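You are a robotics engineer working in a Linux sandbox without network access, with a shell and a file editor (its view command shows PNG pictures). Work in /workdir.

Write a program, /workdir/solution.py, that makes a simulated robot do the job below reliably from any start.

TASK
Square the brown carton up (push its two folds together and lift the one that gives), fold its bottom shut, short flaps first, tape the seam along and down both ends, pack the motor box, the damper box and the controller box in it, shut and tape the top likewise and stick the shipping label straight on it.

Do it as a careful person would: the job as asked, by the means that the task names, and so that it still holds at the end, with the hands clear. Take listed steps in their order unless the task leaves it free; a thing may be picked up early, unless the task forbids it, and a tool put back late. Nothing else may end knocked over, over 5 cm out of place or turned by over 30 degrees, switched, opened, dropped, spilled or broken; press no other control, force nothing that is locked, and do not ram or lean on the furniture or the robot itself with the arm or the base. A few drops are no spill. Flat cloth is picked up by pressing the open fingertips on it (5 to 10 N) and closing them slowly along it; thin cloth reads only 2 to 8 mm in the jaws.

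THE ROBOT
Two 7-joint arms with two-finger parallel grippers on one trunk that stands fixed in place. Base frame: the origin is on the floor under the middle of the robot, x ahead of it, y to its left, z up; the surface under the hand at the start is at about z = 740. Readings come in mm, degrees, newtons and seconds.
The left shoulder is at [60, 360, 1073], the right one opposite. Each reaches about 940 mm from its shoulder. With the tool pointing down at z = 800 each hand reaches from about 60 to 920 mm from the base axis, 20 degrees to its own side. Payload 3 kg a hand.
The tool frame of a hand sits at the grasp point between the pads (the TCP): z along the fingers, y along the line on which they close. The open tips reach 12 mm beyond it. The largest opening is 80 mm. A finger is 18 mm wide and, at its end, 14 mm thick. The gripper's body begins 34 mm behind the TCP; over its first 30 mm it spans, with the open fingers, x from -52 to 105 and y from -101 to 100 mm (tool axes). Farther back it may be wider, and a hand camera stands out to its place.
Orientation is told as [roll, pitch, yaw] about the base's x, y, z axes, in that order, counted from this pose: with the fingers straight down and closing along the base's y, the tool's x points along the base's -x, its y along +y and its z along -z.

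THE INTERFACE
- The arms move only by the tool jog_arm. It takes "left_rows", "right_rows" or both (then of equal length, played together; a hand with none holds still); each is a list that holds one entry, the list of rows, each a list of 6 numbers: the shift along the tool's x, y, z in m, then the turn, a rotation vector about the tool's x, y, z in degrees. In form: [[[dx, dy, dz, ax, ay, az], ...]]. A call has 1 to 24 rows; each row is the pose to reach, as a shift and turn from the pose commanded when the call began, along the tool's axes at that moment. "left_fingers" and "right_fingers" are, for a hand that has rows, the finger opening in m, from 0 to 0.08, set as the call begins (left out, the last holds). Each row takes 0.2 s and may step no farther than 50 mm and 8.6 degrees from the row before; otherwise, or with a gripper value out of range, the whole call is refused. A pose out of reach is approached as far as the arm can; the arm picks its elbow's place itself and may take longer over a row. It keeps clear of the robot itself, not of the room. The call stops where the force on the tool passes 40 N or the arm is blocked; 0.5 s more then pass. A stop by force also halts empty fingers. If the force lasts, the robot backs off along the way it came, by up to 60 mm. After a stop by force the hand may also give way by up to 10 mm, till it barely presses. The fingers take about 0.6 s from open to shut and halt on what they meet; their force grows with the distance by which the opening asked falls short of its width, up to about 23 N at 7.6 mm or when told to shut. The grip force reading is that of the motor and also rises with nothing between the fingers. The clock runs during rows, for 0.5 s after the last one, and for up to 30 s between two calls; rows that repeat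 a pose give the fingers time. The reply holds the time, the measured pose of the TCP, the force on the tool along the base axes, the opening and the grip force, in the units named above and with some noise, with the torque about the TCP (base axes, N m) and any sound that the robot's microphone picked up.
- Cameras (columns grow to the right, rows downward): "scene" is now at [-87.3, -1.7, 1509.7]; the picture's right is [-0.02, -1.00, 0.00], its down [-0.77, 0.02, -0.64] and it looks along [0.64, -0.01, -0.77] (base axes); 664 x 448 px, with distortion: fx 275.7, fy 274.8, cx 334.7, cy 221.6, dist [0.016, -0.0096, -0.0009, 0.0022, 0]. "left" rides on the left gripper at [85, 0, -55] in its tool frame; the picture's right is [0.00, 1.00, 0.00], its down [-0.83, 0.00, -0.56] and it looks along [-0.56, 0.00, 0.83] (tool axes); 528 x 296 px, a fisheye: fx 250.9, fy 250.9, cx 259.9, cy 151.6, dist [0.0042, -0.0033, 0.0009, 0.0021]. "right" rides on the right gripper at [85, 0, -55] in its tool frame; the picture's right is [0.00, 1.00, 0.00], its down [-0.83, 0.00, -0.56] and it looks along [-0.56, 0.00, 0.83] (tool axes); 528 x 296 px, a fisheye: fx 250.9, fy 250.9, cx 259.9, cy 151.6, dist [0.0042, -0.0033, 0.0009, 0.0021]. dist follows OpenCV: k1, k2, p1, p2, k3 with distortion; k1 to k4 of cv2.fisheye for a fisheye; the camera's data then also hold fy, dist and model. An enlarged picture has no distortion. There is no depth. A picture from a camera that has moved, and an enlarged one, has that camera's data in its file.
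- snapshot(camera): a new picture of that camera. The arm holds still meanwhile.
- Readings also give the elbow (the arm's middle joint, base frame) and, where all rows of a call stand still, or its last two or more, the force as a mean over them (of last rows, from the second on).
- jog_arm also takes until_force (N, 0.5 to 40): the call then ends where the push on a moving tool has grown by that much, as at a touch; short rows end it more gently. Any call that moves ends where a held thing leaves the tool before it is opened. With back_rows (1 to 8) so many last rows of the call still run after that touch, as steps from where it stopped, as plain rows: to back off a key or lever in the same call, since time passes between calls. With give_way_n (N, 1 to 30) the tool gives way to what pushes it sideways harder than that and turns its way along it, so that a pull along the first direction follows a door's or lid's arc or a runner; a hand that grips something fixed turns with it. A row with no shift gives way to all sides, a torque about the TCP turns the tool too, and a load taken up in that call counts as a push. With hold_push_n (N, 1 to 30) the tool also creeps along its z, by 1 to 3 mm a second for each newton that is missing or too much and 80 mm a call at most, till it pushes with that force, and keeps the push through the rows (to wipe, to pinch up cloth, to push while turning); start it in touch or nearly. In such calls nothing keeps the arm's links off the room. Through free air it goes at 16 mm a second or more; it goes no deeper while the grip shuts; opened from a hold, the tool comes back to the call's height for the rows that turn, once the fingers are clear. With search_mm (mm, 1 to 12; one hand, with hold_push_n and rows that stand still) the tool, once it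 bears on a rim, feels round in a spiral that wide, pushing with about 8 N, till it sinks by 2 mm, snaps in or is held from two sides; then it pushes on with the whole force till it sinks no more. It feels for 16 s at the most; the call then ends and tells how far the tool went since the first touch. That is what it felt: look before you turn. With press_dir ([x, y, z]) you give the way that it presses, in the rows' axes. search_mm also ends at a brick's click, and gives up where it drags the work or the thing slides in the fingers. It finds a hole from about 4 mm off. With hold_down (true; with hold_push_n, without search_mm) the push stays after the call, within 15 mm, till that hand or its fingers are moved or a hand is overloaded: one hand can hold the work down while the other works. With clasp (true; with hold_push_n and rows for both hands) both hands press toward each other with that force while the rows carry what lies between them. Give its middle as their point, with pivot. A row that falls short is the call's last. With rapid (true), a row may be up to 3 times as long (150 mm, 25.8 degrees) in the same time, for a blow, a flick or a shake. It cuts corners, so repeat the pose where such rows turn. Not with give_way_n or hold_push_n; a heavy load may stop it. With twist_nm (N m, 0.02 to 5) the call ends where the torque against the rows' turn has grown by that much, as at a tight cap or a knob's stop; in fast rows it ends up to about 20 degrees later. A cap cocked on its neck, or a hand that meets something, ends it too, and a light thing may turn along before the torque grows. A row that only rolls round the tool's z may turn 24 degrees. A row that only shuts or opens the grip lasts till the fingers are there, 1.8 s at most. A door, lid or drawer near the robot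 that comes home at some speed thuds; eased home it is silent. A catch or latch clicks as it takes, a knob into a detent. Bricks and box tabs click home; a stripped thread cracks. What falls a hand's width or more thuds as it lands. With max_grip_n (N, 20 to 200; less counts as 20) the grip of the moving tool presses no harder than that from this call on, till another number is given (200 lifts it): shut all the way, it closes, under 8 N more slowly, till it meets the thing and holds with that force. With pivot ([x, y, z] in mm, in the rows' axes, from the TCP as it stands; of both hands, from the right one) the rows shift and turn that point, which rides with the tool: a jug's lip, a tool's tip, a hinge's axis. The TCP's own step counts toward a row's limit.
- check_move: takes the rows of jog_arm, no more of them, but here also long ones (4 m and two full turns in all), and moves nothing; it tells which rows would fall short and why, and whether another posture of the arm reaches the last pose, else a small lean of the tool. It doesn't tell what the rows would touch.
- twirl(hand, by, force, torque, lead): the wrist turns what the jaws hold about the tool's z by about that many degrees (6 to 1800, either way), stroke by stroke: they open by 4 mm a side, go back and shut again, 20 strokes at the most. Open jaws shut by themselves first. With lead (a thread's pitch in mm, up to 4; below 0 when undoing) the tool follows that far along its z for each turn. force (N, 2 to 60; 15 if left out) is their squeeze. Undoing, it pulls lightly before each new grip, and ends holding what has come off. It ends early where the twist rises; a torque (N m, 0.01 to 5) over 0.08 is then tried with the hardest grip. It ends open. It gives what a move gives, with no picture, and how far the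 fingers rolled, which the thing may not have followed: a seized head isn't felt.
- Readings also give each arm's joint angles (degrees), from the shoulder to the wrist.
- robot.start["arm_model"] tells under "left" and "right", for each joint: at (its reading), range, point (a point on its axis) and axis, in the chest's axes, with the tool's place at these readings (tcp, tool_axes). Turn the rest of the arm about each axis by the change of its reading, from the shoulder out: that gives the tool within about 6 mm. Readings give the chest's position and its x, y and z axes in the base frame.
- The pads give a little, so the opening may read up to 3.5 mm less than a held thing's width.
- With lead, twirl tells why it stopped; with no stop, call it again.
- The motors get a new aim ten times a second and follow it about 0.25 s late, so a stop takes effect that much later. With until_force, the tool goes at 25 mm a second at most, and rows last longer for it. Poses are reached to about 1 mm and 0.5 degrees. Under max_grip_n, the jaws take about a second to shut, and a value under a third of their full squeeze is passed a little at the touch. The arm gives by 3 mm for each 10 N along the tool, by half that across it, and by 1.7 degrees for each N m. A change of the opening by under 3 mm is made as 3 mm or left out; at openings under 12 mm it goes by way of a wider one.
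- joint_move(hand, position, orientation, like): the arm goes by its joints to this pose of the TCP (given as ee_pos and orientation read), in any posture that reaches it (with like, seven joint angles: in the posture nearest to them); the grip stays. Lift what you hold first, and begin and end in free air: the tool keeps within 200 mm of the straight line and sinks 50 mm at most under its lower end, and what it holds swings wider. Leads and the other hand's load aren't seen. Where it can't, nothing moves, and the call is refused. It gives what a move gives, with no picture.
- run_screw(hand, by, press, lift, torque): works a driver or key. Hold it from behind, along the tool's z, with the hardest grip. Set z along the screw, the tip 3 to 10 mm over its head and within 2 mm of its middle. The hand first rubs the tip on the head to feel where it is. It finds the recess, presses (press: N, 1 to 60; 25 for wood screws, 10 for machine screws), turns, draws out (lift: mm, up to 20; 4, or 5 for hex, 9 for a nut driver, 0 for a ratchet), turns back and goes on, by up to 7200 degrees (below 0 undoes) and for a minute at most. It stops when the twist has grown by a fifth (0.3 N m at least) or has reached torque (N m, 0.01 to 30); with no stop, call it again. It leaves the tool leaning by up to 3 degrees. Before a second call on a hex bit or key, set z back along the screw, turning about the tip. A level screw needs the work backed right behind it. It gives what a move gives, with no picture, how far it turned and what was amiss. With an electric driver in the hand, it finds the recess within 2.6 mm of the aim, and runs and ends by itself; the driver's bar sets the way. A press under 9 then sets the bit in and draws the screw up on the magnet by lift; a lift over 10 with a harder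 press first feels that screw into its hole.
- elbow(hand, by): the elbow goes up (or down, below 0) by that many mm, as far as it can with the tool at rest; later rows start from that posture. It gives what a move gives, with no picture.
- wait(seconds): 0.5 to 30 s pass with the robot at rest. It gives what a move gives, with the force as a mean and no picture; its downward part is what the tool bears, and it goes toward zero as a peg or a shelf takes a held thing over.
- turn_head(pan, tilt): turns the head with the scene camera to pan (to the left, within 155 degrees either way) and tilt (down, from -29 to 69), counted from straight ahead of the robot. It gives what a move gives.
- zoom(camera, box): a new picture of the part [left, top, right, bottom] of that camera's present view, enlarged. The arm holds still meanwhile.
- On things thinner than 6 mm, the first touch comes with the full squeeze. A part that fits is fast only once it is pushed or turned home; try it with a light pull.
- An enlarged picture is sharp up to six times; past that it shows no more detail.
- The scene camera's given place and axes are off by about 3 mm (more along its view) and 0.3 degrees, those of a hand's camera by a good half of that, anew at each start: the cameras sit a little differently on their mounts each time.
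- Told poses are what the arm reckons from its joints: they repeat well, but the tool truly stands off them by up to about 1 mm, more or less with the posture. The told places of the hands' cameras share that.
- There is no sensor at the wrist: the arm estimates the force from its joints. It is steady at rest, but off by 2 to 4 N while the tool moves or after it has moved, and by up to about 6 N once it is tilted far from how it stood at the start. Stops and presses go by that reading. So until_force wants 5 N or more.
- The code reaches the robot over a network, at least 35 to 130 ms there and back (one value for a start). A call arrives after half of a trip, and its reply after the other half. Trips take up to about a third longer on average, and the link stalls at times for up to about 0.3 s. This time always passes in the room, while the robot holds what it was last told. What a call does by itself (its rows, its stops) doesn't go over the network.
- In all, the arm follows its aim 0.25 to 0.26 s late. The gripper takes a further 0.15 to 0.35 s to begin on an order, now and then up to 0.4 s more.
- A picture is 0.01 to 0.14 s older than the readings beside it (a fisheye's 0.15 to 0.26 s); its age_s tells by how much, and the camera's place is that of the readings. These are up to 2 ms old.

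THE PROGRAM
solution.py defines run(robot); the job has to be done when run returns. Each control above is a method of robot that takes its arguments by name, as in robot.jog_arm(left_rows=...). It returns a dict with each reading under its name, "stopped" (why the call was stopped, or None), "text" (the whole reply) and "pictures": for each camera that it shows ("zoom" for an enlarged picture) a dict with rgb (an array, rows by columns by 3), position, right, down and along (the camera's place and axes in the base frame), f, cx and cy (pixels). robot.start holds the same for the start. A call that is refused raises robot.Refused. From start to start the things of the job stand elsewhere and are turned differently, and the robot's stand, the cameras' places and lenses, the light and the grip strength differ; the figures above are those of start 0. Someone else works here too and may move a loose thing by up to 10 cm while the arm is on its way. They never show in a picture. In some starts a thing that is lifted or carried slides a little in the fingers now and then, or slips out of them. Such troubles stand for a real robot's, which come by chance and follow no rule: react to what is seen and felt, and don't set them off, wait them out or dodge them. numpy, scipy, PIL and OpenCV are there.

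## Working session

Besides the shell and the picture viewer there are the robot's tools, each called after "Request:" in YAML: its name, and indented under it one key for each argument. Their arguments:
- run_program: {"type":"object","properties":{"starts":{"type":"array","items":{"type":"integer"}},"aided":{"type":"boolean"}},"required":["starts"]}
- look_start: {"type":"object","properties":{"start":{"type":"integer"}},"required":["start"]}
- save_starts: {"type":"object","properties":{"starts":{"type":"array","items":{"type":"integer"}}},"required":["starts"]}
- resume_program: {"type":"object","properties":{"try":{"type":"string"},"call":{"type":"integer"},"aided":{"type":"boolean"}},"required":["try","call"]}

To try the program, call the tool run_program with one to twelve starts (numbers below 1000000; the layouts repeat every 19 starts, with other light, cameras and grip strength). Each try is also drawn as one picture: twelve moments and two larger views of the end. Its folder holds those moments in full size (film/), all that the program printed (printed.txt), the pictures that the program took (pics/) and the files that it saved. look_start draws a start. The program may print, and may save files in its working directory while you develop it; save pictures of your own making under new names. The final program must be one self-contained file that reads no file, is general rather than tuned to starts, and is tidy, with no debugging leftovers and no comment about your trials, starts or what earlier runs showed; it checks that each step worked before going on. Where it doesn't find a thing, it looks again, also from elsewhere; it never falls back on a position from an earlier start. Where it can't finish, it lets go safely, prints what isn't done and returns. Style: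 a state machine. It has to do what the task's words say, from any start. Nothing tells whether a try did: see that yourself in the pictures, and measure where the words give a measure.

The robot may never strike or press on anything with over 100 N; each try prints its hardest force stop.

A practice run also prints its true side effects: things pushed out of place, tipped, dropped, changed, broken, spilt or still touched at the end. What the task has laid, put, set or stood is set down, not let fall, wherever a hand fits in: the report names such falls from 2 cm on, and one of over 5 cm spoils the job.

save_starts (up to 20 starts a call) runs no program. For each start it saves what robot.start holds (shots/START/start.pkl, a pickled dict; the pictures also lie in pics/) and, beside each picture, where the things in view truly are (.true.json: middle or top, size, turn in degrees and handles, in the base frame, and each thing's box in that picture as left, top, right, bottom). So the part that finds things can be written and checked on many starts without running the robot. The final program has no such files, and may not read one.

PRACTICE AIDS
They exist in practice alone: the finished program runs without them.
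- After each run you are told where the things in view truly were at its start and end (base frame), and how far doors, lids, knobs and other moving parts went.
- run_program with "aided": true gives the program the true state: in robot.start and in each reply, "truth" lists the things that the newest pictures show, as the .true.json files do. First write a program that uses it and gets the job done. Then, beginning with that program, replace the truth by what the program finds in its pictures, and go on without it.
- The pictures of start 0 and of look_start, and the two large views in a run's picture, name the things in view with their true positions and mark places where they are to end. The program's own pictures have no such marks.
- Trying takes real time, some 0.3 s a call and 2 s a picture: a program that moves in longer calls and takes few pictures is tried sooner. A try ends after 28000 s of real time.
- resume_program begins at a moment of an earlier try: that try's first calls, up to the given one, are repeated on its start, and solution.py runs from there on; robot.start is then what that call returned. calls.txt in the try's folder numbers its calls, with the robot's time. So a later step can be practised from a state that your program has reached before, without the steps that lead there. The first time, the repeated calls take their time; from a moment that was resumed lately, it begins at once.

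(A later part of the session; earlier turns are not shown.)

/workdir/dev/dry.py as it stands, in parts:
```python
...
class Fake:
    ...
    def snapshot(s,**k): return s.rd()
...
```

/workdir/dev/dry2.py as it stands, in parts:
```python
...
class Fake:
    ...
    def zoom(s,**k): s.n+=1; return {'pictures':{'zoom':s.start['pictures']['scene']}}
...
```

View /workdir/tmp/v.png

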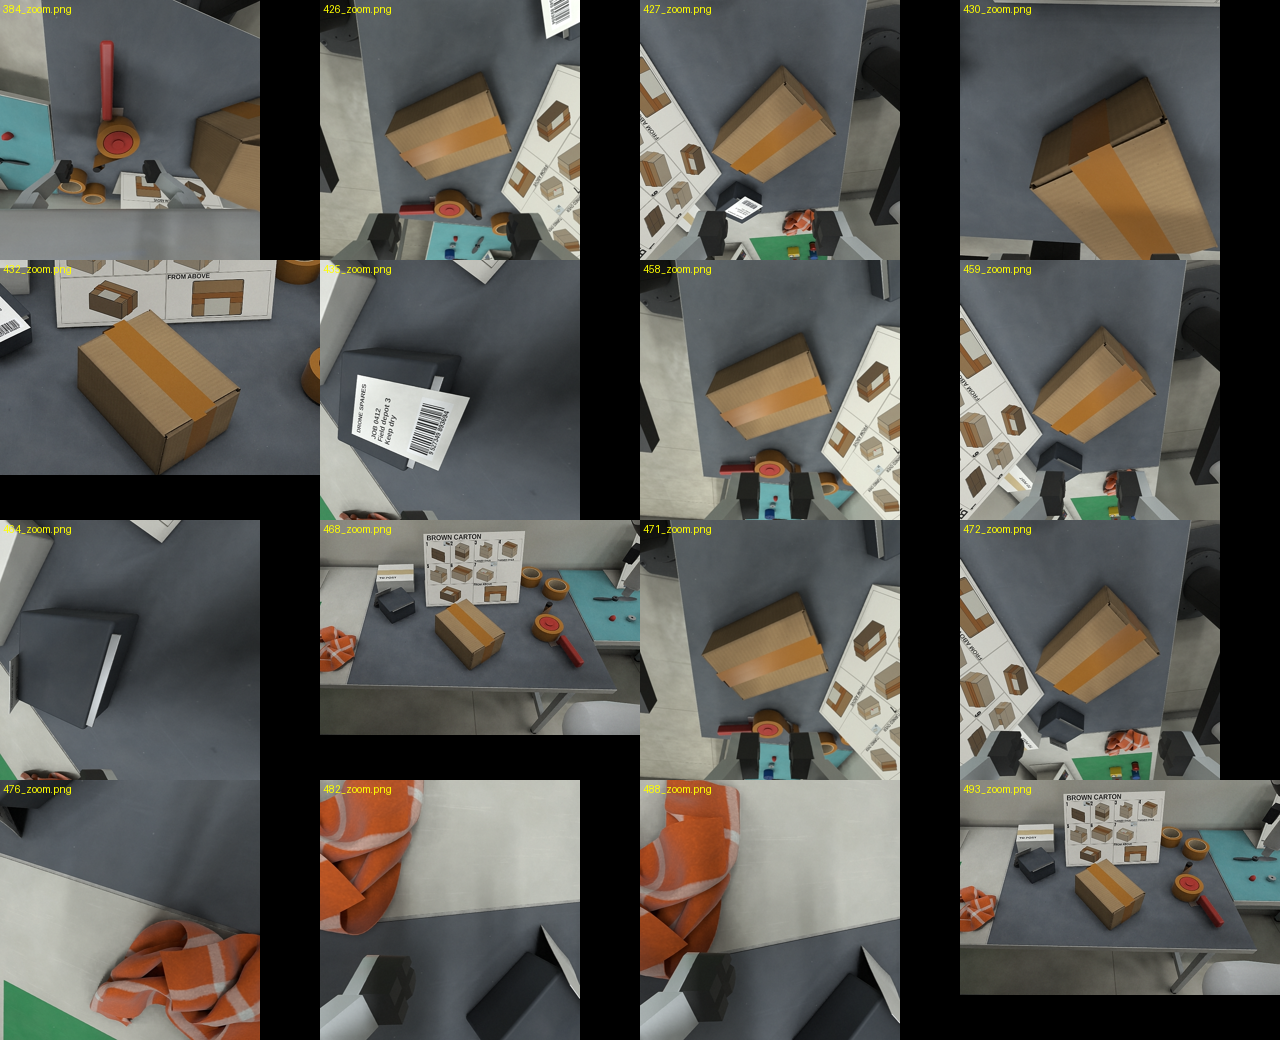

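```bash
cd /workdir; grep -n "def " src/h_job.py; sed -n '/def choose_pinch/,/^def /p' src/f_plans.py; sed -n '/def lay_label/,$p' src/h_job.py
```

```text
13:    def __init__(self, robot):
26:    def run(self, state):
44:    def next_state(self):
76:    def stands_at(self, site):
79:    def can_square(self):
83:    def loose_boxes(self):
86:    def boxes_in(self, room):
89:    def needed_room(self):
92:    def working_room(self):
97:    def squaring_room(self):
111:    def obstacles(self, *without):
116:    def safe_height(self):
120:    def overheads(self, hand, pose):
128:    def approach(self, hand, pose, then=None):
131:    def innermost_first(self, point):
135:    def approach_both(self, pose_of, first, then):
139:    def rise(self, *hands):
147:    def put_back(self, hand):
152:    def withdraw(self, hand):
160:    def let_go(self):
175:    def view(self, hand, point, distance, azimuths, pulls=(0, 60, 120)):
177:        def pose(azimuth, pull, sink):
186:    def overviews(self):
197:    def look_round(self):
221:    def found(self, name):
226:    def shapes(self):
233:    def look_at_carton(self):
242:    def look_down_at(self, hand, name, pose):
256:    def reach_for(self, name, hand, pose, opening):
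264:    def take_box(self, hand, name, box, hold):
274:    def release_box(self, hand, box):
279:    def park(self, names, room):
291:    def carry_off(self, name, room, least):
305:    def free_spot(self, name, hand, box, hold, room, least, apart, handy):
326:    def carry(self, name, hand, box, hold, spot):
340:    def nudge(self, name, room, least):
359:    def slide_aside(self, name, room):
372:    def survey(self):
385:    def clear_table(self):
391:    def slide_carton(self):
402:        def pressing(*keys):
416:    def square(self):
420:        def raising(*keys):
449:    def break_folds(self):
453:        def push(*keys, step):
465:    def stand_carton(self):
480:    def pinch(self):
484:    def unpinch(self):
489:    def turn_carton(self, site):
503:    def turn_for_short_flaps(self):
506:    def turn_for_long_flaps(self):
509:    def fold_short_flaps(self):
526:    def swing_long_flaps(self, goal, rest):
542:    def fold_long_flaps(self):
545:    def raise_flaps(self):
548:    def tape(self):
559:    def is_taped(self):
570:    def use_gun(self):
586:    def return_gun(self):
598:    def topple_gun(self, gun):
611:    def take_gun(self, gun):
624:    def lay_tape(self):
628:        def roll(*keys, **how):
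636:        def press_on(end, heights, tilt):
663:    def lay_gun(self):
672:    def roll_over(self):
678:        def rolling(start, hand, roll, *key):
691:    def spread_flaps(self):
704:    def pack(self):
721:    def put_in(self, name, box):
741:    def lay_label(self):
749:        def peeling(*keys):
752:        def laying(*keys):
755:        def dabbing(*keys):
778:    def rub_label(self):
798:def run(robot):
def choose_pinch(label, things):
    def plan(pinch):
        keys = (40, 3), (90, 20), (48, 150)
        return Plan([("right", peeling_pose(label, pinch, *key)) for key in keys], opening=36, margin=15)

    options = [Pinch(pitch, *way) for pitch in (45, 52, 60) for way in ((1, 0), (-1, 0), (-1, 30))]
    pinch, rating = choose(options, plan, things, lambda pinch: 0.8 * (pinch.pitch - 45) + 0.5 * pinch.slew)
    if rating < -10:
        raise Trouble("the hand cannot get at the label")
    return pinch
    def lay_label(self):
        """Peel the label off its feeder, lay one end down and let go once the left hand presses on that."""
        arms, carton = self.arms, self.carton
        pinch = choose_pinch(self.found(LABEL), self.obstacles(LABEL) + [carton])
        target = stuck_label(carton)
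        arms.rest("left")
        label = self.look_down_at("right", LABEL, peeling_pose(self.things[LABEL], pinch, 48, 4))

        def peeling(*keys):
            return [peeling_pose(label, pinch, *key) for key in keys]

        def laying(*keys):
            return [laying_pose(target, pinch, *key) for key in keys]

        def dabbing(*keys):
            return [dabbing_pose(target, *key) for key in keys]

        arms.move("right", *peeling((90, 20)), grip=36)
        arms.move("right", *peeling((75, 3), (40, 3), (19 + 31 * cos(pinch.pitch), 31 * sin(pinch.pitch))), step=6)
        arms.grip("right", 0)
        arms.move("right", *peeling((38, 45), (45, 80), (70, 130)), step=8)
        self.rise("right")
        arms.travel("right", laying((61, 190), (100, 220)), *laying((88, 42)))
        self.approach("left", *dabbing((-170, 150, 60), (-42, 0, 0)))
        arms.move("left", *dabbing((-130, 80, 50)), grip=16)
        arms.move("right", *laying((58, 108)), step=15)
        arms.move("right", *laying((58, 88), (70, 66), (88, 42)), step=4)
        arms.move("left", *dabbing((-60, 10, 20), (-42, 0, 10)), step=15)
        arms.move("left", *dabbing((-42, 0, -3)), step=3)
        arms.grip("right", 30)
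        arms.move("right", *laying((112, 38), (135, 45)), step=4)
        arms.shift("right", 60 * Z, 120 * Z - 220 * target.n - 80 * target.e)
        arms.rest("right")
        arms.move("left", *dabbing((-42, 0, 12)), step=4)
        self.rise("left")
        self.look_at_carton()

    def rub_label(self):
        """Press the label on all over."""
        arms, label = self.arms, see_label(self.views, self.carton)
        arms.rest("right")
        self.approach("left", dabbing_pose(label, -40, 0, 0))
        arms.move("left", dabbing_pose(label, -40, 0, 25), grip=0)
        for place in product((-40, 0, 40), (0, 26, -26)):
            arms.move("left", shifted(arms.aim["left"], 12 * Z), *[dabbing_pose(label, *place, up) for up in (14, 8)],
                      step=15)
            arms.bear_down("left", 10)
        self.rise("left")
        self.look_at_carton()
        label = see_label(self.views, self.carton)
        if label is None:
            raise Trouble("the label has come off")
        if abs(label.yaw - self.carton.yaw) > 5:
            print("The label is askew.")
        self.done.add("stick the label on")


def run(robot):
    job = Job(robot)
    job.run(job.survey)
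```

```bash
cd /workdir; ls runs/103_start114/ runs/103_start114/pics | head -30; grep -n "label" src/*.py | grep -v h_job | cut -c1-170
```

```text
runs/103_start114/:
calls.txt
film
film.png
pics
printed.txt
solution.py

runs/103_start114/pics:
000_left.json
000_left.png
000_right.json
000_right.png
000_scene.json
000_scene.png
003_zoom.json
003_zoom.png
007_zoom.json
007_zoom.png
008_zoom.json
008_zoom.png
012_zoom.json
012_zoom.png
016_zoom.json
016_zoom.png
032_zoom.json
032_zoom.png
048_zoom.json
048_zoom.png
049_zoom.json
src/a_geometry.py:1:"""Square up, shut, tape, pack and label a carton with two arms.
src/c_things.py:111:    """The shipping label on its feeder; e points to the end that stands free."""
src/d_poses.py:158:def stuck_label(carton):
src/d_poses.py:164:    """How the right hand takes the label: its pitch, its camera's side and its slew in the label's plane."""
src/d_poses.py:170:def peeling_pose(label, pinch, out, up):
src/d_poses.py:171:    """The jaws above and below the label's free end."""
src/d_poses.py:172:    axes = frame(-label.e * cos(pinch.pitch) - Z * sin(pinch.pitch), pinch.side * label.n)
src/d_poses.py:173:    return label.at(out, 0, label.up + up), axes @ turn(Y, -pinch.side * pinch.slew)
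src/d_poses.py:176:def laying_pose(label, pinch, out, up):
src/d_poses.py:177:    """The jaws that hold the label by one end, `out` from where its other end is to lie."""
src/d_poses.py:178:    return peeling_pose(label, replace(pinch, pitch=55), out - 57, up)
src/d_poses.py:181:def dabbing_pose(label, along, across, up):
src/d_poses.py:182:    """The left fingertips on the label, leaning away from the right hand."""
src/d_poses.py:183:    return touching(label.at(along, across, label.up + up), pitched(heading(label.yaw + 150), 30), Z)
src/f_plans.py:218:def choose_pinch(label, things):
src/f_plans.py:221:        return Plan([("right", peeling_pose(label, pinch, *key)) for key in keys], opening=36, margin=15)
src/f_plans.py:226:        raise Trouble("the hand cannot get at the label")
src/g_eyes.py:7:CARTON, TAPE, GUN, LABEL = "carton", "tape", "tape gun", "shipping label"
src/g_eyes.py:198:    """Find the gun, the label or a box anywhere on the table."""
src/g_eyes.py:219:    """Measure the gun, the label or a box from near by."""
src/g_eyes.py:276:def see_label(views, carton):
src/g_eyes.py:277:    """Measure the label on top of the carton, if it is there."""
src/g_eyes.py:281:    label = fit.improve(stuck_label(carton), dict(x=8, y=8, yaw=4), 4)
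src/g_eyes.py:282:    return label if fit.match(label) > 0.6 else None
```

```bash
cd /workdir; cat dev/build.py; ls dev | tr '\n' ' '; cat dev/x_hold.py; cat src/e_arms.py
```

```text
"""python dev/build.py [final | aided | blind] [try call]  -> solution.py"""
import sys,glob,re
mode=sys.argv[1]
src=''.join(open(f).read() for f in sorted(glob.glob('/workdir/src/*.py')))
if mode!='final':
    res='None'
    extra=[a for a in sys.argv if a.endswith('.py')][1:]; sys.argv=[a for a in sys.argv if a not in extra]
    if len(sys.argv)>3:
        run=glob.glob(f'/workdir/runs/{sys.argv[2]}*')[0]
        for l in open(run+'/states.txt'):
            k,rest=l.split(' ',1)
            if k==sys.argv[3]: res=repr((int(k),rest.strip()))
        assert res!='None'
    src+=f'\nMODE={mode!r}\nRESUME={res}\n'+open('/workdir/dev/patch.py').read()
    for f in extra: src+=open(f).read()
open('/workdir/solution.py','w').write(src)
build.py cases.py dry.py dry2.py dryall.sh ed.py final_098.py ik.py kin.py lib0.py log.py mc.py mcshow.py parkmap.py patch.py proof.py sites.py src_098 t.py tp.py v_scene.py x_aside.py x_collect.py x_drag.py x_free.py x_gun.py x_hold.py x_lab.py x_sf.py x_sq.py x_tape.py x_tape2.py x_tape3.py x_tape4.py x_tape5.py 
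_glide=Arms.glide; SHUT={}
def glide(s,*a,**k):
    hs=[h for h in HANDS if h in k]
    if k.get('grip') is not None:
        for h in hs: SHUT[h]=k['grip']==0
    _glide(s,*a,**k)
    fr=[f.name for f in traceback.extract_stack()]
    for h in hs:
        if (SHUT.get(h) and not(h=='left' and ('tape' in fr or 'rub_label' in fr or 'lay_label' in fr)) and not {'turn_carton','nudge'}&set(fr)) or 'lay_label' in fr and h=='right' and s.aim[h][0][2]<900:
            s.robot.snapshot(camera=h); p,R=s.pose(h); T=s.robot.truth
            c=[(np.linalg.norm(np.array(t['centre'])-p),n,t) for n,t in T.items() if t['n']==s.robot.n and n in('red tape gun','shipping label',*BOX_SIZES)]
            if c and min(c)[0]<130:
                _,n,t=min(c); s.robot.log.write(f"      held {n[:8]} {(R.T@(np.array(t['centre'])-p)).round().astype(int).tolist()} yaw {t['yaw']} tilt {t['tilt']} c {t['centre']} z {t['foot_top_z']}"+(f" h {(R.T@(np.array(t['handles'][0])-p)).round().astype(int).tolist()}" if 'handles' in t else '')+'\n')
Arms.glide=glide; MAX_TROUBLE=6


# ---------------------------------------------------------------- moving

GIVE = 0.3
WARY = {"until_force": 14}
FINGERS_DOWN = np.diag([-1.0, 1, -1])
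REST = {"left": (np.array([390.0, 600, 1120]), pitched(heading(150))),
        "right": (np.array([430.0, -500, 1120]), pitched(heading(-135)))}


class Slip(Trouble):
    """What a hand held has left it."""


class Arms:
    """Both arms, moved by poses in the base frame."""

    def __init__(self, robot):
        self.robot = robot
        self.reading = robot.start
        self.aim = {hand: self.pose(hand) for hand in HANDS}
        self.heard = Counter()

    def pose(self, hand):
        axes = Rotation.from_euler("xyz", self.reading[f"{hand}_orientation"], degrees=True).as_matrix()
        return np.array(self.reading[f"{hand}_ee_pos"], float), axes @ FINGERS_DOWN

    def force(self, hand):
        return np.array(self.reading[f"{hand}_wrist_force"], float)

    def width(self, hand):
        return self.reading[f"{hand}_grip_width"]

    def settle(self, reply, aims):
        """Take in a move's reply; raise if the move did not get through."""
        self.reading = reply
        self.aim.update(aims)
        for sounds in re.findall("heard: (.*)", reply["text"]):
            self.heard.update(re.findall(r"\w+", sounds))
        astray = "out of reach" in reply["text"] and any(
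            np.linalg.norm(self.pose(hand)[0] - aim[0]) > 8 for hand, aim in aims.items())
        if reply["stopped"] or astray:
            self.aim.update({hand: self.pose(hand) for hand in aims})
            reason = reply["stopped"] or "a pose was out of reach"
            raise Slip(reason) if "left the tool" in reason else Trouble(reason)

    def glide(self, step=40, swing=7, grip=None, mode=(), **ways):
        """Take one hand, or both in step, through poses: at most `step` and `swing` a row."""
        paths = {hand: [self.aim[hand]] for hand in ways}
        for goals in zip(*ways.values()):
            legs = [(hand, paths[hand][-1], goal) for hand, goal in zip(ways, goals)]
            rows = int(np.ceil(max(max(1, np.linalg.norm(b[0] - a[0]) / step,
                                       np.degrees(Rotation.from_matrix(a[1].T @ b[1]).magnitude()) / swing)
                                   for _, a, b in legs)))
            for hand, a, b in legs:
                paths[hand] += [between(a, b, (row + 1) / rows) for row in range(rows)]
        for first in range(1, len(paths[next(iter(ways))]), 24):
            call, aims = dict(mode), {}
            for hand, path in paths.items():
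                (origin, axes), poses = self.aim[hand], path[first:first + 24]
                call[f"{hand}_rows"] = [[
                    (axes.T @ (point - origin) / 1000).tolist()
                    + Rotation.from_matrix(axes.T @ turned).as_rotvec(degrees=True).tolist()
                    for point, turned in poses]]
                if grip is not None and first == 1:
                    call[f"{hand}_fingers"] = min(80.0, grip) / 1000
                aims[hand] = poses[-1]
            self.settle(self.robot.jog_arm(**call), aims)

    def move(self, hand, *poses, **how):
        self.glide(**{hand: poses}, **how)

    def press(self, hand, force, *poses, **how):
        """Go through poses, creeping along the fingers so as to press with a force."""
        self.move(hand, *poses, mode={"hold_push_n": force}, **how)
        point, axes = self.aim[hand]
        creep = (self.pose(hand)[0] - point - GIVE * self.force(hand)) @ axes[:, 2]
        self.aim[hand] = point + creep * axes[:, 2], axes

    def lower(self, hand, pose):
        """Go down to a pose with something in the hand, or until that stands on something."""
        try:
            self.move(hand, pose, step=5, mode=WARY)
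        except Trouble:
            if self.aim[hand][0][2] > pose[0][2] + 25:
                raise

    def bear_down(self, hand, force):
        """Let a hand rise or sink till it bears down with a force; tell how far it rose."""
        point, axes = self.aim[hand]
        self.move(hand, *[self.aim[hand]] * 8, mode={"hold_push_n": force, "press_dir": (axes.T @ -Z).tolist()})
        rise = (self.pose(hand)[0] - point - GIVE / 2 * self.force(hand))[2]
        self.aim[hand] = point + rise * Z, axes
        return rise

    def move_both(self, pose_of, thing, *keys, **how):
        """Both hands through the poses that pose_of(thing, hand, *key) gives."""
        self.glide(**{hand: [pose_of(thing, hand, *key) for key in keys] for hand in HANDS}, **how)

    def shift(self, hand, *shifts, **how):
        self.move(hand, *[shifted(self.aim[hand], shift) for shift in shifts], **how)

    def grip(self, hand, opening):
        self.move(hand, *[self.aim[hand]] * 3, grip=opening)
        return self.width(hand)

    def travel(self, hand, poses, then=None):
        """Go through free air to the first of some poses that has a way, in the posture for the pose to come."""
        for pose in poses:
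            angles = Rotation.from_matrix(pose[1] @ FINGERS_DOWN).as_euler("xyz", degrees=True)
            try:
                reply = self.robot.joint_move(hand=hand, position=pose[0].tolist(), orientation=angles.tolist(),
                                              like=best_posture(hand, then or pose).tolist())
            except self.robot.Refused:
                continue
            return self.settle(reply, {hand: pose})
        raise Trouble(f"the {hand} arm finds no way there")

    def raise_elbow(self, hand):
        self.settle(self.robot.elbow(hand=hand, by=150), {})

    def rest(self, *hands):
        for hand in hands:
            if np.linalg.norm(self.aim[hand][0] - REST[hand][0]) > 1:
                self.travel(hand, [REST[hand]])
```

```bash
cd /workdir; cp solution.py dev/final_103.py; rm -rf dev/src_103; cp -r src dev/src_103; cat > dev/peek.py <<'E'
def run(robot):
    s=robot.start
    print(s['text'][:900])
    for cam in ('right','scene'):
        r=robot.snapshot(camera=cam)
        for t in r.get('truth',[]):
            if 'label' in t.get('name',''): print(cam,t)
    robot.zoom(camera='right',box=[120,40,400,296])
    robot.zoom(camera='scene',box=[240,110,400,220])
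E
cp dev/peek.py solution.py
```

```text
(no output)
```

Request:
resume_program:
  try: "103_start114"
  call: 390
  aided: true

```text
start 114: the program ran to its end; ended at 944 s after 4 calls; force stops 0; side effects: ship label is still touched; picture: runs/104_start114/film.png
truly, at the start (base frame, mm): brown carton middle [576.0, -64.0, 742.0], turned -103.0 degrees; motor box middle [430.0, 62.0, 765.0], turned 165.0 degrees; brown carton inside top [532.0, -54.0, 818.0], turned -103.0 degrees; damper box middle [417.0, 157.0, 757.0], turned -60.0 degrees; controller box middle [529.0, 243.0, 755.0], turned 60.0 degrees; shipping label middle [680.0, 152.0, 815.0], turned -53.0 degrees; brown carton back wall middle [543.0, -210.0, 751.0], turned to 178.0 degrees (shut 90.0, open 0.0); brown carton back top flap middle [629.0, -230.0, 751.0], turned to 0.0 degrees (shut 90.0, open 0.0); brown carton back bottom flap middle [456.0, -191.0, 751.0], turned to 0.0 degrees (shut 90.0, open 0.0); label feeder middle [701.0, 168.0, 777.0], turned -53.0 degrees; brown carton front top flap middle [663.0, -84.0, 742.0], turned to 0.0 degrees (shut 90.0, open 0.0); red tape gun middle [554.0, -462.0, 769.0], turned 14.0 degrees; landing cloth middle [495.0, 389.0, 760.0], its own corners [[521.0, 489.0, 741.0], [556.0, 409.0, 756.0], [526.0, 338.0, 782.0], [378.0, 425.0, 741.0]], 23% lying open; brown carton left wall middle [584.0, -30.0, 748.0], turned to 2.0 degrees (shut 90.0, open 0.0); brown carton front bottom flap middle [489.0, -44.0, 742.0], turned to 0.0 degrees (shut 90.0, open 0.0); brown carton left top flap middle [666.0, -48.0, 748.0], turned to 0.0 degrees (shut 90.0, open 0.0)
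truly, at the end (base frame, mm): brown carton middle [586.0, -183.0, 792.0], turned -145.0 degrees; motor box middle [515.0, -84.0, 768.0], turned -144.0 degrees; brown carton inside top [542.0, -120.0, 748.0], turned -145.0 degrees; damper box middle [556.0, -140.0, 761.0], turned -144.0 degrees; controller box middle [526.0, -100.0, 808.0], turned 126.0 degrees; shipping label middle [684.0, 155.0, 829.0], turned -53.0 degrees; label feeder middle [701.0, 168.0, 777.0], turned -53.0 degrees; brown carton left wall middle [631.0, -57.0, 792.0], turned to 87.5 degrees (shut 90.0, open 0.0); brown carton left top flap middle [601.0, -81.0, 838.0], turned to 92.4 degrees (shut 90.0, open 0.0); brown carton left bottom flap middle [601.0, -81.0, 745.0], turned to 89.7 degrees (shut 90.0, open 0.0); brown carton back wall middle [493.0, -61.0, 792.0], turned to 92.5 degrees (shut 90.0, open 0.0); brown carton back top flap middle [515.0, -92.0, 843.0], turned to 90.4 degrees (shut 90.0, open 0.0); outgoing parcel middle [895.0, 195.0, 775.0], turned -86.0 degrees; brown carton back bottom flap middle [515.0, -92.0, 742.0], turned to 90.0 degrees (shut 90.0, open 0.0); brown carton front top flap middle [564.0, -151.0, 843.0], turned to 90.3 degrees (shut 90.0, open 0.0); brown carton front bottom flap middle [564.0, -151.0, 742.0], turned to 90.0 degrees (shut 90.0, open 0.0)
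truly, parts that move: brown carton back wall turns from 90 (shut) to 0 (open) degrees: 178 at the start, 45 to 178 on the way, 92.5 at the end; brown carton back top flap turns from 90 (shut) to 0 (open) degrees: 0 at the start, -81.1 to 90.4 on the way, 90.4 at the end; brown carton back bottom flap turns from 90 (shut) to 0 (open) degrees: 0 at the start, -2.4 to 90.4 on the way, 90 at the end; brown carton front top flap turns from 90 (shut) to 0 (open) degrees: 0 at the start, -80.8 to 90.4 on the way, 90.3 at the end; brown carton left wall turns from 90 (shut) to 0 (open) degrees: 2 at the start, 2 to 135 on the way, 87.5 at the end; brown carton front bottom flap turns from 90 (shut) to 0 (open) degrees: 0 at the start, 0 to 90.3 on the way, 90 at the end; brown carton left top flap turns from 90 (shut) to 0 (open) degrees: 0 at the start, 0 to 157.7 on the way, 92.4 at the end; brown carton left bottom flap turns from 90 (shut) to 0 (open) degrees: 0 at the start, 0 to 153.5 on the way, 89.7 at the end
clock: 943.3
left_ee_pos: [390.1, 600.0, 1119.9]
left_orientation: [0.0, -0.1, -29.9]
left_wrist_force: [-1.8, 1.8, 0.7]
left_mean force: [-1.76, 1.75, 0.63]
left_moment: [-0.24, -0.3, 0.19]
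left_grip_width: 59.7
left_grasp_force: 0.0
left_joint angles: [-19.4, -27.5, -14.7, 138.2, -7.1, 68.6, -59.8]
left_elbow: [-18.0, 355.1, 1390.1]
right_ee_pos: [647.1, 129.9, 837.2]
right_orientation: [-44.9, 0.0, 126.9]
right_wrist_force: [0.4, -2.6, 0.6]
right_mean force: [0.47, -2.06, 0.59]
right_moment: [0.0, 0.0, 0.03]
right_grip_width: 0.3
right_grasp_force: 30.1
right_joint angles: [0.6, 61.3, 43.8, 88.9, -113.9, 20.3, -9.5]
right_elbow: [364.9, -299.8, 1173.0]
right joints allow a turn about the tool's z of: [150.0, -290.0]
chest position: [-0.1, 0.0, 1073.1]
chest axes: [[1.0, 0.0, 0.0], [0.0, 1.0, 0.0], [0.0, 0.0, 1.0]]
head pan, tilt: [1.5, 50.3]
right {'name': 'shipping label', 'centre': [684.0, 155.0, 829.0], 'size': [76.0, 114.0, 0.0], 'yaw': -53.0, 'tilt': 1, 'foot_top_z': [815.0, 843.0]}
right {'name': 'label feeder', 'centre': [701.0, 168.0, 777.0], 'size': [120.0, 118.0, 75.0], 'yaw': -53.0, 'tilt': 0, 'foot_top_z': [740.0, 815.0]}
scene {'name': 'shipping label', 'centre': [684.0, 155.0, 829.0], 'size': [76.0, 114.0, 0.0], 'yaw': -53.0, 'tilt': 1, 'foot_top_z': [815.0, 843.0]}
scene {'name': 'label feeder', 'centre': [701.0, 168.0, 777.0], 'size': [120.0, 118.0, 75.0], 'yaw': -53.0, 'tilt': 0, 'foot_top_z': [740.0, 815.0]}
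```

Request:
resume_program:
  try: "103_start114"
  call: 392
  aided: true

```text
start 114: the program ran to its end; ended at 949 s after 4 calls; force stops 0; side effects: ship label is still touched; picture: runs/105_start114/film.png
truly, at the start (base frame, mm): brown carton middle [576.0, -64.0, 742.0], turned -103.0 degrees; motor box middle [430.0, 62.0, 765.0], turned 165.0 degrees; brown carton inside top [532.0, -54.0, 818.0], turned -103.0 degrees; damper box middle [417.0, 157.0, 757.0], turned -60.0 degrees; controller box middle [529.0, 243.0, 755.0], turned 60.0 degrees; shipping label middle [680.0, 152.0, 815.0], turned -53.0 degrees; brown carton back wall middle [543.0, -210.0, 751.0], turned to 178.0 degrees (shut 90.0, open 0.0); brown carton back top flap middle [629.0, -230.0, 751.0], turned to 0.0 degrees (shut 90.0, open 0.0); brown carton back bottom flap middle [456.0, -191.0, 751.0], turned to 0.0 degrees (shut 90.0, open 0.0); label feeder middle [701.0, 168.0, 777.0], turned -53.0 degrees; brown carton front top flap middle [663.0, -84.0, 742.0], turned to 0.0 degrees (shut 90.0, open 0.0); red tape gun middle [554.0, -462.0, 769.0], turned 14.0 degrees; landing cloth middle [495.0, 389.0, 760.0], its own corners [[521.0, 489.0, 741.0], [556.0, 409.0, 756.0], [526.0, 338.0, 782.0], [378.0, 425.0, 741.0]], 23% lying open; brown carton left wall middle [584.0, -30.0, 748.0], turned to 2.0 degrees (shut 90.0, open 0.0); brown carton front bottom flap middle [489.0, -44.0, 742.0], turned to 0.0 degrees (shut 90.0, open 0.0); brown carton left top flap middle [666.0, -48.0, 748.0], turned to 0.0 degrees (shut 90.0, open 0.0)
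truly, at the end (base frame, mm): brown carton middle [586.0, -183.0, 792.0], turned -145.0 degrees; shipping label middle [647.0, 128.0, 1008.0], turned -54.0 degrees; brown carton left top flap middle [601.0, -81.0, 838.0], turned to 92.4 degrees (shut 90.0, open 0.0); label feeder middle [701.0, 168.0, 777.0], turned -53.0 degrees; brown carton left wall middle [631.0, -57.0, 792.0], turned to 87.5 degrees (shut 90.0, open 0.0); brown carton back top flap middle [515.0, -92.0, 843.0], turned to 90.4 degrees (shut 90.0, open 0.0); brown carton back wall middle [493.0, -61.0, 792.0], turned to 92.5 degrees (shut 90.0, open 0.0); brown carton front top flap middle [564.0, -151.0, 843.0], turned to 90.3 degrees (shut 90.0, open 0.0); spare motor middle [445.0, 630.0, 763.0], turned -90.0 degrees; brown carton right top flap middle [478.0, -163.0, 837.0], turned to 92.8 degrees (shut 90.0, open 0.0); lens filter tin middle [445.0, 725.0, 761.0], turned -90.0 degrees; outgoing parcel middle [895.0, 195.0, 775.0], turned -86.0 degrees; wind meter middle [550.0, 678.0, 760.0], turned -90.0 degrees; carton leaflet middle [846.0, -156.0, 873.0], turned -85.0 degrees; landing cloth middle [495.0, 389.0, 760.0], its own corners [[521.0, 489.0, 741.0], [556.0, 409.0, 756.0], [526.0, 338.0, 782.0], [378.0, 425.0, 741.0]], 23% lying open; spare battery middle [445.0, 820.0, 762.0], turned -90.0 degrees
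truly, parts that move: brown carton back wall turns from 90 (shut) to 0 (open) degrees: 178 at the start, 92.5 to 178 on the way, 92.5 at the end; brown carton back top flap turns from 90 (shut) to 0 (open) degrees: 0 at the start, 0 to 90.4 on the way, 90.4 at the end; brown carton back bottom flap turns from 90 (shut) to 0 (open) degrees: 0 at the start, 0 to 0 on the way, 0 at the end; brown carton front top flap turns from 90 (shut) to 0 (open) degrees: 0 at the start, 0 to 90.3 on the way, 90.3 at the end; brown carton left wall turns from 90 (shut) to 0 (open) degrees: 2 at the start, 2 to 87.5 on the way, 87.5 at the end; brown carton front bottom flap turns from 90 (shut) to 0 (open) degrees: 0 at the start, 0 to 0 on the way, 0 at the end; brown carton left top flap turns from 90 (shut) to 0 (open) degrees: 0 at the start, 0 to 92.4 on the way, 92.4 at the end; brown carton right top flap turns from 90 (shut) to 0 (open) degrees: 92.8 at the start, 92.8 to 92.8 on the way, 92.8 at the end
clock: 948.4
left_ee_pos: [390.2, 600.0, 1119.8]
left_orientation: [0.0, -0.1, -29.9]
left_wrist_force: [-1.2, 1.8, 0.6]
left_moment: [-0.04, -0.41, 0.18]
left_grip_width: 59.7
left_grasp_force: 0.0
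left_joint angles: [-19.4, -27.5, -14.7, 138.2, -7.1, 68.7, -59.8]
left_elbow: [-17.9, 354.9, 1390.1]
right_ee_pos: [623.9, 112.0, 1047.7]
right_orientation: [-44.8, -0.1, 126.8]
right_wrist_force: [-0.5, -2.7, -0.8]
right_moment: [0.17, -0.09, -0.13]
right_grip_width: 0.3
right_grasp_force: 30.1
right_joint angles: [-13.6, 37.7, 58.7, 104.2, -80.5, 23.3, -32.4]
right_elbow: [297.0, -345.0, 1297.0]
right joints allow a turn about the tool's z of: [250.0, -170.0]
chest position: [0.0, 0.0, 1073.1]
chest axes: [[1.0, 0.0, -0.0001], [0.0, 1.0, 0.0], [0.0001, 0.0, 1.0]]
head pan, tilt: [1.5, 50.3]
right {'name': 'shipping label', 'centre': [647.0, 128.0, 1008.0], 'size': [76.0, 114.0, 0.0], 'yaw': -54.0, 'tilt': 56, 'foot_top_z': [962.0, 1054.0]}
right {'name': 'label feeder', 'centre': [701.0, 168.0, 777.0], 'size': [120.0, 118.0, 75.0], 'yaw': -53.0, 'tilt': 0, 'foot_top_z': [740.0, 815.0]}
scene {'name': 'shipping label', 'centre': [647.0, 128.0, 1008.0], 'size': [76.0, 114.0, 0.0], 'yaw': -54.0, 'tilt': 56, 'foot_top_z': [963.0, 1054.0]}
scene {'name': 'label feeder', 'centre': [701.0, 168.0, 777.0], 'size': [120.0, 118.0, 75.0], 'yaw': -53.0, 'tilt': 0, 'foot_top_z': [740.0, 815.0]}
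```

Request:
resume_program:
  try: "103_start114"
  call: 393
  aided: true

```text
start 114: the program ran to its end; ended at 953 s after 4 calls; force stops 0; side effects: ship label is still touched; picture: runs/106_start114/film.png
truly, at the start (base frame, mm): brown carton middle [576.0, -64.0, 742.0], turned -103.0 degrees; motor box middle [430.0, 62.0, 765.0], turned 165.0 degrees; brown carton inside top [532.0, -54.0, 818.0], turned -103.0 degrees; damper box middle [417.0, 157.0, 757.0], turned -60.0 degrees; controller box middle [529.0, 243.0, 755.0], turned 60.0 degrees; shipping label middle [680.0, 152.0, 815.0], turned -53.0 degrees; brown carton back wall middle [543.0, -210.0, 751.0], turned to 178.0 degrees (shut 90.0, open 0.0); brown carton back top flap middle [629.0, -230.0, 751.0], turned to 0.0 degrees (shut 90.0, open 0.0); brown carton back bottom flap middle [456.0, -191.0, 751.0], turned to 0.0 degrees (shut 90.0, open 0.0); label feeder middle [701.0, 168.0, 777.0], turned -53.0 degrees; brown carton front top flap middle [663.0, -84.0, 742.0], turned to 0.0 degrees (shut 90.0, open 0.0); red tape gun middle [554.0, -462.0, 769.0], turned 14.0 degrees; landing cloth middle [495.0, 389.0, 760.0], its own corners [[521.0, 489.0, 741.0], [556.0, 409.0, 756.0], [526.0, 338.0, 782.0], [378.0, 425.0, 741.0]], 23% lying open; brown carton left wall middle [584.0, -30.0, 748.0], turned to 2.0 degrees (shut 90.0, open 0.0); brown carton front bottom flap middle [489.0, -44.0, 742.0], turned to 0.0 degrees (shut 90.0, open 0.0); brown carton left top flap middle [666.0, -48.0, 748.0], turned to 0.0 degrees (shut 90.0, open 0.0)
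truly, at the end (base frame, mm): brown carton middle [586.0, -183.0, 792.0], turned -145.0 degrees; shipping label middle [505.0, -103.0, 992.0], turned 125.0 degrees; brown carton back top flap middle [515.0, -92.0, 843.0], turned to 90.4 degrees (shut 90.0, open 0.0); brown carton front top flap middle [564.0, -151.0, 843.0], turned to 90.3 degrees (shut 90.0, open 0.0); brown carton left top flap middle [601.0, -81.0, 838.0], turned to 92.4 degrees (shut 90.0, open 0.0); brown carton right top flap middle [478.0, -163.0, 837.0], turned to 92.8 degrees (shut 90.0, open 0.0); brown carton back wall middle [493.0, -61.0, 792.0], turned to 92.5 degrees (shut 90.0, open 0.0); brown carton left wall middle [631.0, -57.0, 792.0], turned to 87.5 degrees (shut 90.0, open 0.0); brown carton right wall middle [448.0, -186.0, 792.0], turned to 87.5 degrees (shut 90.0, open 0.0); spare motor middle [445.0, 630.0, 763.0], turned -90.0 degrees; lens filter tin middle [445.0, 725.0, 761.0], turned -90.0 degrees; carton leaflet middle [846.0, -156.0, 873.0], turned -85.0 degrees; wind meter middle [550.0, 678.0, 760.0], turned -90.0 degrees; label feeder middle [701.0, 168.0, 777.0], turned -53.0 degrees; spare battery middle [445.0, 820.0, 762.0], turned -90.0 degrees; spare battery middle [550.0, 773.0, 762.0], turned -90.0 degrees
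truly, parts that move: brown carton back wall turns from 90 (shut) to 0 (open) degrees: 178 at the start, 92.5 to 178 on the way, 92.5 at the end; brown carton back top flap turns from 90 (shut) to 0 (open) degrees: 0 at the start, 0 to 90.4 on the way, 90.4 at the end; brown carton back bottom flap turns from 90 (shut) to 0 (open) degrees: 0 at the start, 0 to 0 on the way, 0 at the end; brown carton front top flap turns from 90 (shut) to 0 (open) degrees: 0 at the start, 0 to 90.3 on the way, 90.3 at the end; brown carton left wall turns from 90 (shut) to 0 (open) degrees: 2 at the start, 2 to 87.5 on the way, 87.5 at the end; brown carton front bottom flap turns from 90 (shut) to 0 (open) degrees: 0 at the start, 0 to 0 on the way, 0 at the end; brown carton left top flap turns from 90 (shut) to 0 (open) degrees: 0 at the start, 0 to 92.4 on the way, 92.4 at the end; brown carton right top flap turns from 90 (shut) to 0 (open) degrees: 92.8 at the start, 92.8 to 92.8 on the way, 92.8 at the end
clock: 952.9
left_ee_pos: [390.1, 600.0, 1119.9]
left_orientation: [0.0, -0.1, -29.9]
left_wrist_force: [-0.8, 1.7, 0.5]
left_moment: [-0.23, -0.15, 0.19]
left_grip_width: 59.7
left_grasp_force: 0.0
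left_joint angles: [-19.4, -27.5, -14.7, 138.2, -7.1, 68.7, -59.8]
left_elbow: [-17.9, 354.9, 1390.1]
right_ee_pos: [524.7, -90.1, 1035.9]
right_orientation: [-34.9, 0.0, -54.4]
right_wrist_force: [2.0, 1.9, -0.4]
right_moment: [-0.18, 0.29, -0.06]
right_grip_width: 0.3
right_grasp_force: 30.1
right_joint angles: [68.7, 30.3, -46.8, 90.3, 12.7, 102.9, 72.8]
right_elbow: [192.0, -188.0, 1317.0]
chest position: [-0.1, 0.0, 1073.1]
chest axes: [[1.0, 0.0, 0.0], [0.0, 1.0, 0.0], [0.0, 0.0, 1.0]]
head pan, tilt: [1.5, 50.3]
right {'name': 'shipping label', 'centre': [505.0, -103.0, 992.0], 'size': [76.0, 114.0, 0.0], 'yaw': 125.0, 'tilt': 63, 'foot_top_z': [942.0, 1042.0]}
right {'name': 'label feeder', 'centre': [701.0, 168.0, 777.0], 'size': [120.0, 118.0, 75.0], 'yaw': -53.0, 'tilt': 0, 'foot_top_z': [740.0, 815.0]}
scene {'name': 'shipping label', 'centre': [505.0, -103.0, 992.0], 'size': [76.0, 114.0, 0.0], 'yaw': 125.0, 'tilt': 63, 'foot_top_z': [941.0, 1042.0]}
scene {'name': 'label feeder', 'centre': [701.0, 168.0, 777.0], 'size': [120.0, 118.0, 75.0], 'yaw': -53.0, 'tilt': 0, 'foot_top_z': [740.0, 815.0]}
```

Request:
resume_program:
  try: "103_start114"
  call: 401
  aided: true

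```text
start 114: the program ran to its end; ended at 975 s after 4 calls; force stops 0; side effects: ship label is still touched; picture: runs/107_start114/film.png
truly, at the start (base frame, mm): brown carton middle [576.0, -64.0, 742.0], turned -103.0 degrees; motor box middle [430.0, 62.0, 765.0], turned 165.0 degrees; brown carton inside top [532.0, -54.0, 818.0], turned -103.0 degrees; damper box middle [417.0, 157.0, 757.0], turned -60.0 degrees; controller box middle [529.0, 243.0, 755.0], turned 60.0 degrees; shipping label middle [680.0, 152.0, 815.0], turned -53.0 degrees; brown carton back wall middle [543.0, -210.0, 751.0], turned to 178.0 degrees (shut 90.0, open 0.0); brown carton back top flap middle [629.0, -230.0, 751.0], turned to 0.0 degrees (shut 90.0, open 0.0); brown carton back bottom flap middle [456.0, -191.0, 751.0], turned to 0.0 degrees (shut 90.0, open 0.0); label feeder middle [701.0, 168.0, 777.0], turned -53.0 degrees; brown carton front top flap middle [663.0, -84.0, 742.0], turned to 0.0 degrees (shut 90.0, open 0.0); red tape gun middle [554.0, -462.0, 769.0], turned 14.0 degrees; landing cloth middle [495.0, 389.0, 760.0], its own corners [[521.0, 489.0, 741.0], [556.0, 409.0, 756.0], [526.0, 338.0, 782.0], [378.0, 425.0, 741.0]], 23% lying open; brown carton left wall middle [584.0, -30.0, 748.0], turned to 2.0 degrees (shut 90.0, open 0.0); brown carton front bottom flap middle [489.0, -44.0, 742.0], turned to 0.0 degrees (shut 90.0, open 0.0); brown carton left top flap middle [666.0, -48.0, 748.0], turned to 0.0 degrees (shut 90.0, open 0.0)
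truly, at the end (base frame, mm): brown carton middle [586.0, -183.0, 792.0], turned -145.0 degrees; shipping label middle [519.0, -94.0, 847.0], turned 125.0 degrees; brown carton back top flap middle [515.0, -92.0, 843.0], turned to 90.4 degrees (shut 90.0, open 0.0); brown carton left top flap middle [601.0, -81.0, 838.0], turned to 92.4 degrees (shut 90.0, open 0.0); brown carton back wall middle [493.0, -61.0, 792.0], turned to 92.5 degrees (shut 90.0, open 0.0); brown carton front top flap middle [564.0, -151.0, 843.0], turned to 90.3 degrees (shut 90.0, open 0.0); brown carton right wall middle [448.0, -186.0, 792.0], turned to 87.5 degrees (shut 90.0, open 0.0); brown carton left wall middle [631.0, -57.0, 792.0], turned to 87.5 degrees (shut 90.0, open 0.0); label feeder middle [701.0, 168.0, 777.0], turned -53.0 degrees; carton leaflet middle [846.0, -156.0, 873.0], turned -85.0 degrees; red tape gun middle [560.0, -464.0, 769.0], turned 13.0 degrees; outgoing parcel middle [895.0, 195.0, 775.0], turned -86.0 degrees
truly, parts that move: brown carton back wall turns from 90 (shut) to 0 (open) degrees: 178 at the start, 92.5 to 178 on the way, 92.5 at the end; brown carton back top flap turns from 90 (shut) to 0 (open) degrees: 0 at the start, 0 to 90.4 on the way, 90.4 at the end; brown carton back bottom flap turns from 90 (shut) to 0 (open) degrees: 0 at the start, 0 to 0 on the way, 0 at the end; brown carton front top flap turns from 90 (shut) to 0 (open) degrees: 0 at the start, 0 to 90.3 on the way, 90.3 at the end; brown carton left wall turns from 90 (shut) to 0 (open) degrees: 2 at the start, 2 to 87.5 on the way, 87.5 at the end; brown carton front bottom flap turns from 90 (shut) to 0 (open) degrees: 0 at the start, 0 to 0 on the way, 0 at the end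; brown carton left top flap turns from 90 (shut) to 0 (open) degrees: 0 at the start, 0 to 92.4 on the way, 92.4 at the end; brown carton right top flap turns from 90 (shut) to 0 (open) degrees: 92.8 at the start, 92.8 to 92.8 on the way, 92.8 at the end
clock: 974.7
left_ee_pos: [483.6, -117.9, 860.5]
left_orientation: [0.1, -30.1, 5.5]
left_wrist_force: [-3.0, 2.5, 12.0]
left_moment: [0.13, -0.27, 0.25]
left_grip_width: 16.8
left_grasp_force: 1.1
left_joint angles: [53.0, 28.9, -2.5, 114.9, -53.6, 29.8, 102.4]
left_elbow: [198.1, 182.9, 1310.1]
right_ee_pos: [584.8, -47.8, 890.8]
right_orientation: [-35.0, -0.1, -54.4]
right_wrist_force: [-0.3, 0.9, 1.7]
right_moment: [-0.13, -0.12, 0.04]
right_grip_width: 30.3
right_grasp_force: 0.0
right_joint angles: [56.9, 52.7, -37.8, 73.9, 21.6, 97.4, 72.4]
right_elbow: [261.0, -144.0, 1213.0]
right joints allow a turn about the tool's z of: [50.0, -300.0]
chest position: [-0.3, 0.1, 1073.1]
chest axes: [[1.0, 0.0, 0.0002], [0.0, 1.0, -0.0001], [-0.0002, 0.0001, 1.0]]
head pan, tilt: [1.5, 50.3]
right {'name': 'shipping label', 'centre': [519.0, -94.0, 847.0], 'size': [76.0, 114.0, 0.0], 'yaw': 125.0, 'tilt': 5, 'foot_top_z': [844.0, 849.0]}
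right {'name': 'label feeder', 'centre': [701.0, 168.0, 777.0], 'size': [120.0, 118.0, 75.0], 'yaw': -53.0, 'tilt': 0, 'foot_top_z': [740.0, 815.0]}
scene {'name': 'shipping label', 'centre': [519.0, -94.0, 847.0], 'size': [76.0, 114.0, 0.0], 'yaw': 125.0, 'tilt': 5, 'foot_top_z': [844.0, 849.0]}
scene {'name': 'label feeder', 'centre': [701.0, 168.0, 777.0], 'size': [120.0, 118.0, 75.0], 'yaw': -53.0, 'tilt': 0, 'foot_top_z': [740.0, 815.0]}
```

Request:
resume_program:
  try: "103_start114"
  call: 405
  aided: true

```text
start 114: the program ran to its end; ended at 985 s after 4 calls; force stops 0; side effects: none; picture: runs/108_start114/film.png
truly, at the start (base frame, mm): brown carton middle [576.0, -64.0, 742.0], turned -103.0 degrees; motor box middle [430.0, 62.0, 765.0], turned 165.0 degrees; brown carton inside top [532.0, -54.0, 818.0], turned -103.0 degrees; damper box middle [417.0, 157.0, 757.0], turned -60.0 degrees; controller box middle [529.0, 243.0, 755.0], turned 60.0 degrees; shipping label middle [680.0, 152.0, 815.0], turned -53.0 degrees; brown carton back wall middle [543.0, -210.0, 751.0], turned to 178.0 degrees (shut 90.0, open 0.0); brown carton back top flap middle [629.0, -230.0, 751.0], turned to 0.0 degrees (shut 90.0, open 0.0); brown carton back bottom flap middle [456.0, -191.0, 751.0], turned to 0.0 degrees (shut 90.0, open 0.0); label feeder middle [701.0, 168.0, 777.0], turned -53.0 degrees; brown carton front top flap middle [663.0, -84.0, 742.0], turned to 0.0 degrees (shut 90.0, open 0.0); red tape gun middle [554.0, -462.0, 769.0], turned 14.0 degrees; landing cloth middle [495.0, 389.0, 760.0], its own corners [[521.0, 489.0, 741.0], [556.0, 409.0, 756.0], [526.0, 338.0, 782.0], [378.0, 425.0, 741.0]],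 23% lying open; brown carton left wall middle [584.0, -30.0, 748.0], turned to 2.0 degrees (shut 90.0, open 0.0); brown carton front bottom flap middle [489.0, -44.0, 742.0], turned to 0.0 degrees (shut 90.0, open 0.0); brown carton left top flap middle [666.0, -48.0, 748.0], turned to 0.0 degrees (shut 90.0, open 0.0)
truly, at the end (base frame, mm): brown carton middle [586.0, -183.0, 792.0], turned -145.0 degrees; motor box middle [515.0, -84.0, 768.0], turned -144.0 degrees; shipping label middle [520.0, -94.0, 845.0], turned 125.0 degrees; brown carton back top flap middle [515.0, -92.0, 843.0], turned to 90.4 degrees (shut 90.0, open 0.0); brown carton right top flap middle [478.0, -163.0, 837.0], turned to 92.8 degrees (shut 90.0, open 0.0); brown carton front top flap middle [564.0, -152.0, 843.0], turned to 90.3 degrees (shut 90.0, open 0.0); brown carton back wall middle [493.0, -61.0, 792.0], turned to 92.5 degrees (shut 90.0, open 0.0); brown carton right wall middle [448.0, -186.0, 792.0], turned to 87.5 degrees (shut 90.0, open 0.0); brown carton right bottom flap middle [478.0, -163.0, 747.0], turned to 92.0 degrees (shut 90.0, open 0.0); brown carton back bottom flap middle [515.0, -92.0, 742.0], turned to 90.0 degrees (shut 90.0, open 0.0); red tape gun middle [560.0, -464.0, 769.0], turned 13.0 degrees; carton leaflet middle [846.0, -156.0, 873.0], turned -85.0 degrees; label feeder middle [701.0, 168.0, 777.0], turned -53.0 degrees
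truly, parts that move: brown carton back wall turns from 90 (shut) to 0 (open) degrees: 178 at the start, 92.5 to 178 on the way, 92.5 at the end; brown carton back top flap turns from 90 (shut) to 0 (open) degrees: 0 at the start, 0 to 90.4 on the way, 90.4 at the end; brown carton back bottom flap turns from 90 (shut) to 0 (open) degrees: 0 at the start, 0 to 90 on the way, 90 at the end; brown carton front top flap turns from 90 (shut) to 0 (open) degrees: 0 at the start, 0 to 90.3 on the way, 90.3 at the end; brown carton left wall turns from 90 (shut) to 0 (open) degrees: 2 at the start, 2 to 87.5 on the way, 87.5 at the end; brown carton front bottom flap turns from 90 (shut) to 0 (open) degrees: 0 at the start, 0 to 0 on the way, 0 at the end; brown carton left top flap turns from 90 (shut) to 0 (open) degrees: 0 at the start, 0 to 92.4 on the way, 92.4 at the end; brown carton right top flap turns from 90 (shut) to 0 (open) degrees: 92.8 at the start, 92.8 to 92.8 on the way, 92.8 at the end
clock: 984.4
left_ee_pos: [483.5, -117.8, 1014.4]
left_orientation: [0.1, -29.9, 5.5]
left_wrist_force: [0.5, 0.4, 1.5]
left_moment: [0.15, -0.02, 0.09]
left_grip_width: 16.5
left_grasp_force: 0.0
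left_joint angles: [50.0, 13.0, 2.9, 114.9, -39.9, 42.6, 86.0]
left_elbow: [154.1, 240.9, 1362.1]
right_ee_pos: [430.1, -499.4, 1119.8]
right_orientation: [0.1, 0.0, 45.0]
right_wrist_force: [1.5, 0.6, 0.1]
right_moment: [-0.21, 0.27, -0.09]
right_grip_width: 30.3
right_grasp_force: 0.0
right_joint angles: [-6.2, -29.6, -12.6, 140.1, -6.6, 69.1, -59.8]
right_elbow: [-27.0, -369.0, 1388.0]
left joints allow a turn about the tool's z of: [300.0, -30.0]
chest position: [0.0, 0.0, 1073.1]
chest axes: [[1.0, 0.0, -0.0001], [0.0, 1.0, 0.0], [0.0001, 0.0, 1.0]]
head pan, tilt: [1.5, 50.3]
right {'name': 'shipping label', 'centre': [520.0, -94.0, 845.0], 'size': [76.0, 114.0, 0.0], 'yaw': 125.0, 'tilt': 0, 'foot_top_z': [844.0, 845.0]}
right {'name': 'label feeder', 'centre': [701.0, 168.0, 777.0], 'size': [120.0, 118.0, 75.0], 'yaw': -53.0, 'tilt': 0, 'foot_top_z': [740.0, 815.0]}
scene {'name': 'shipping label', 'centre': [520.0, -94.0, 845.0], 'size': [76.0, 114.0, 0.0], 'yaw': 125.0, 'tilt': 0, 'foot_top_z': [844.0, 845.0]}
scene {'name': 'label feeder', 'centre': [701.0, 168.0, 777.0], 'size': [120.0, 118.0, 75.0], 'yaw': -53.0, 'tilt': 0, 'foot_top_z': [740.0, 815.0]}
```

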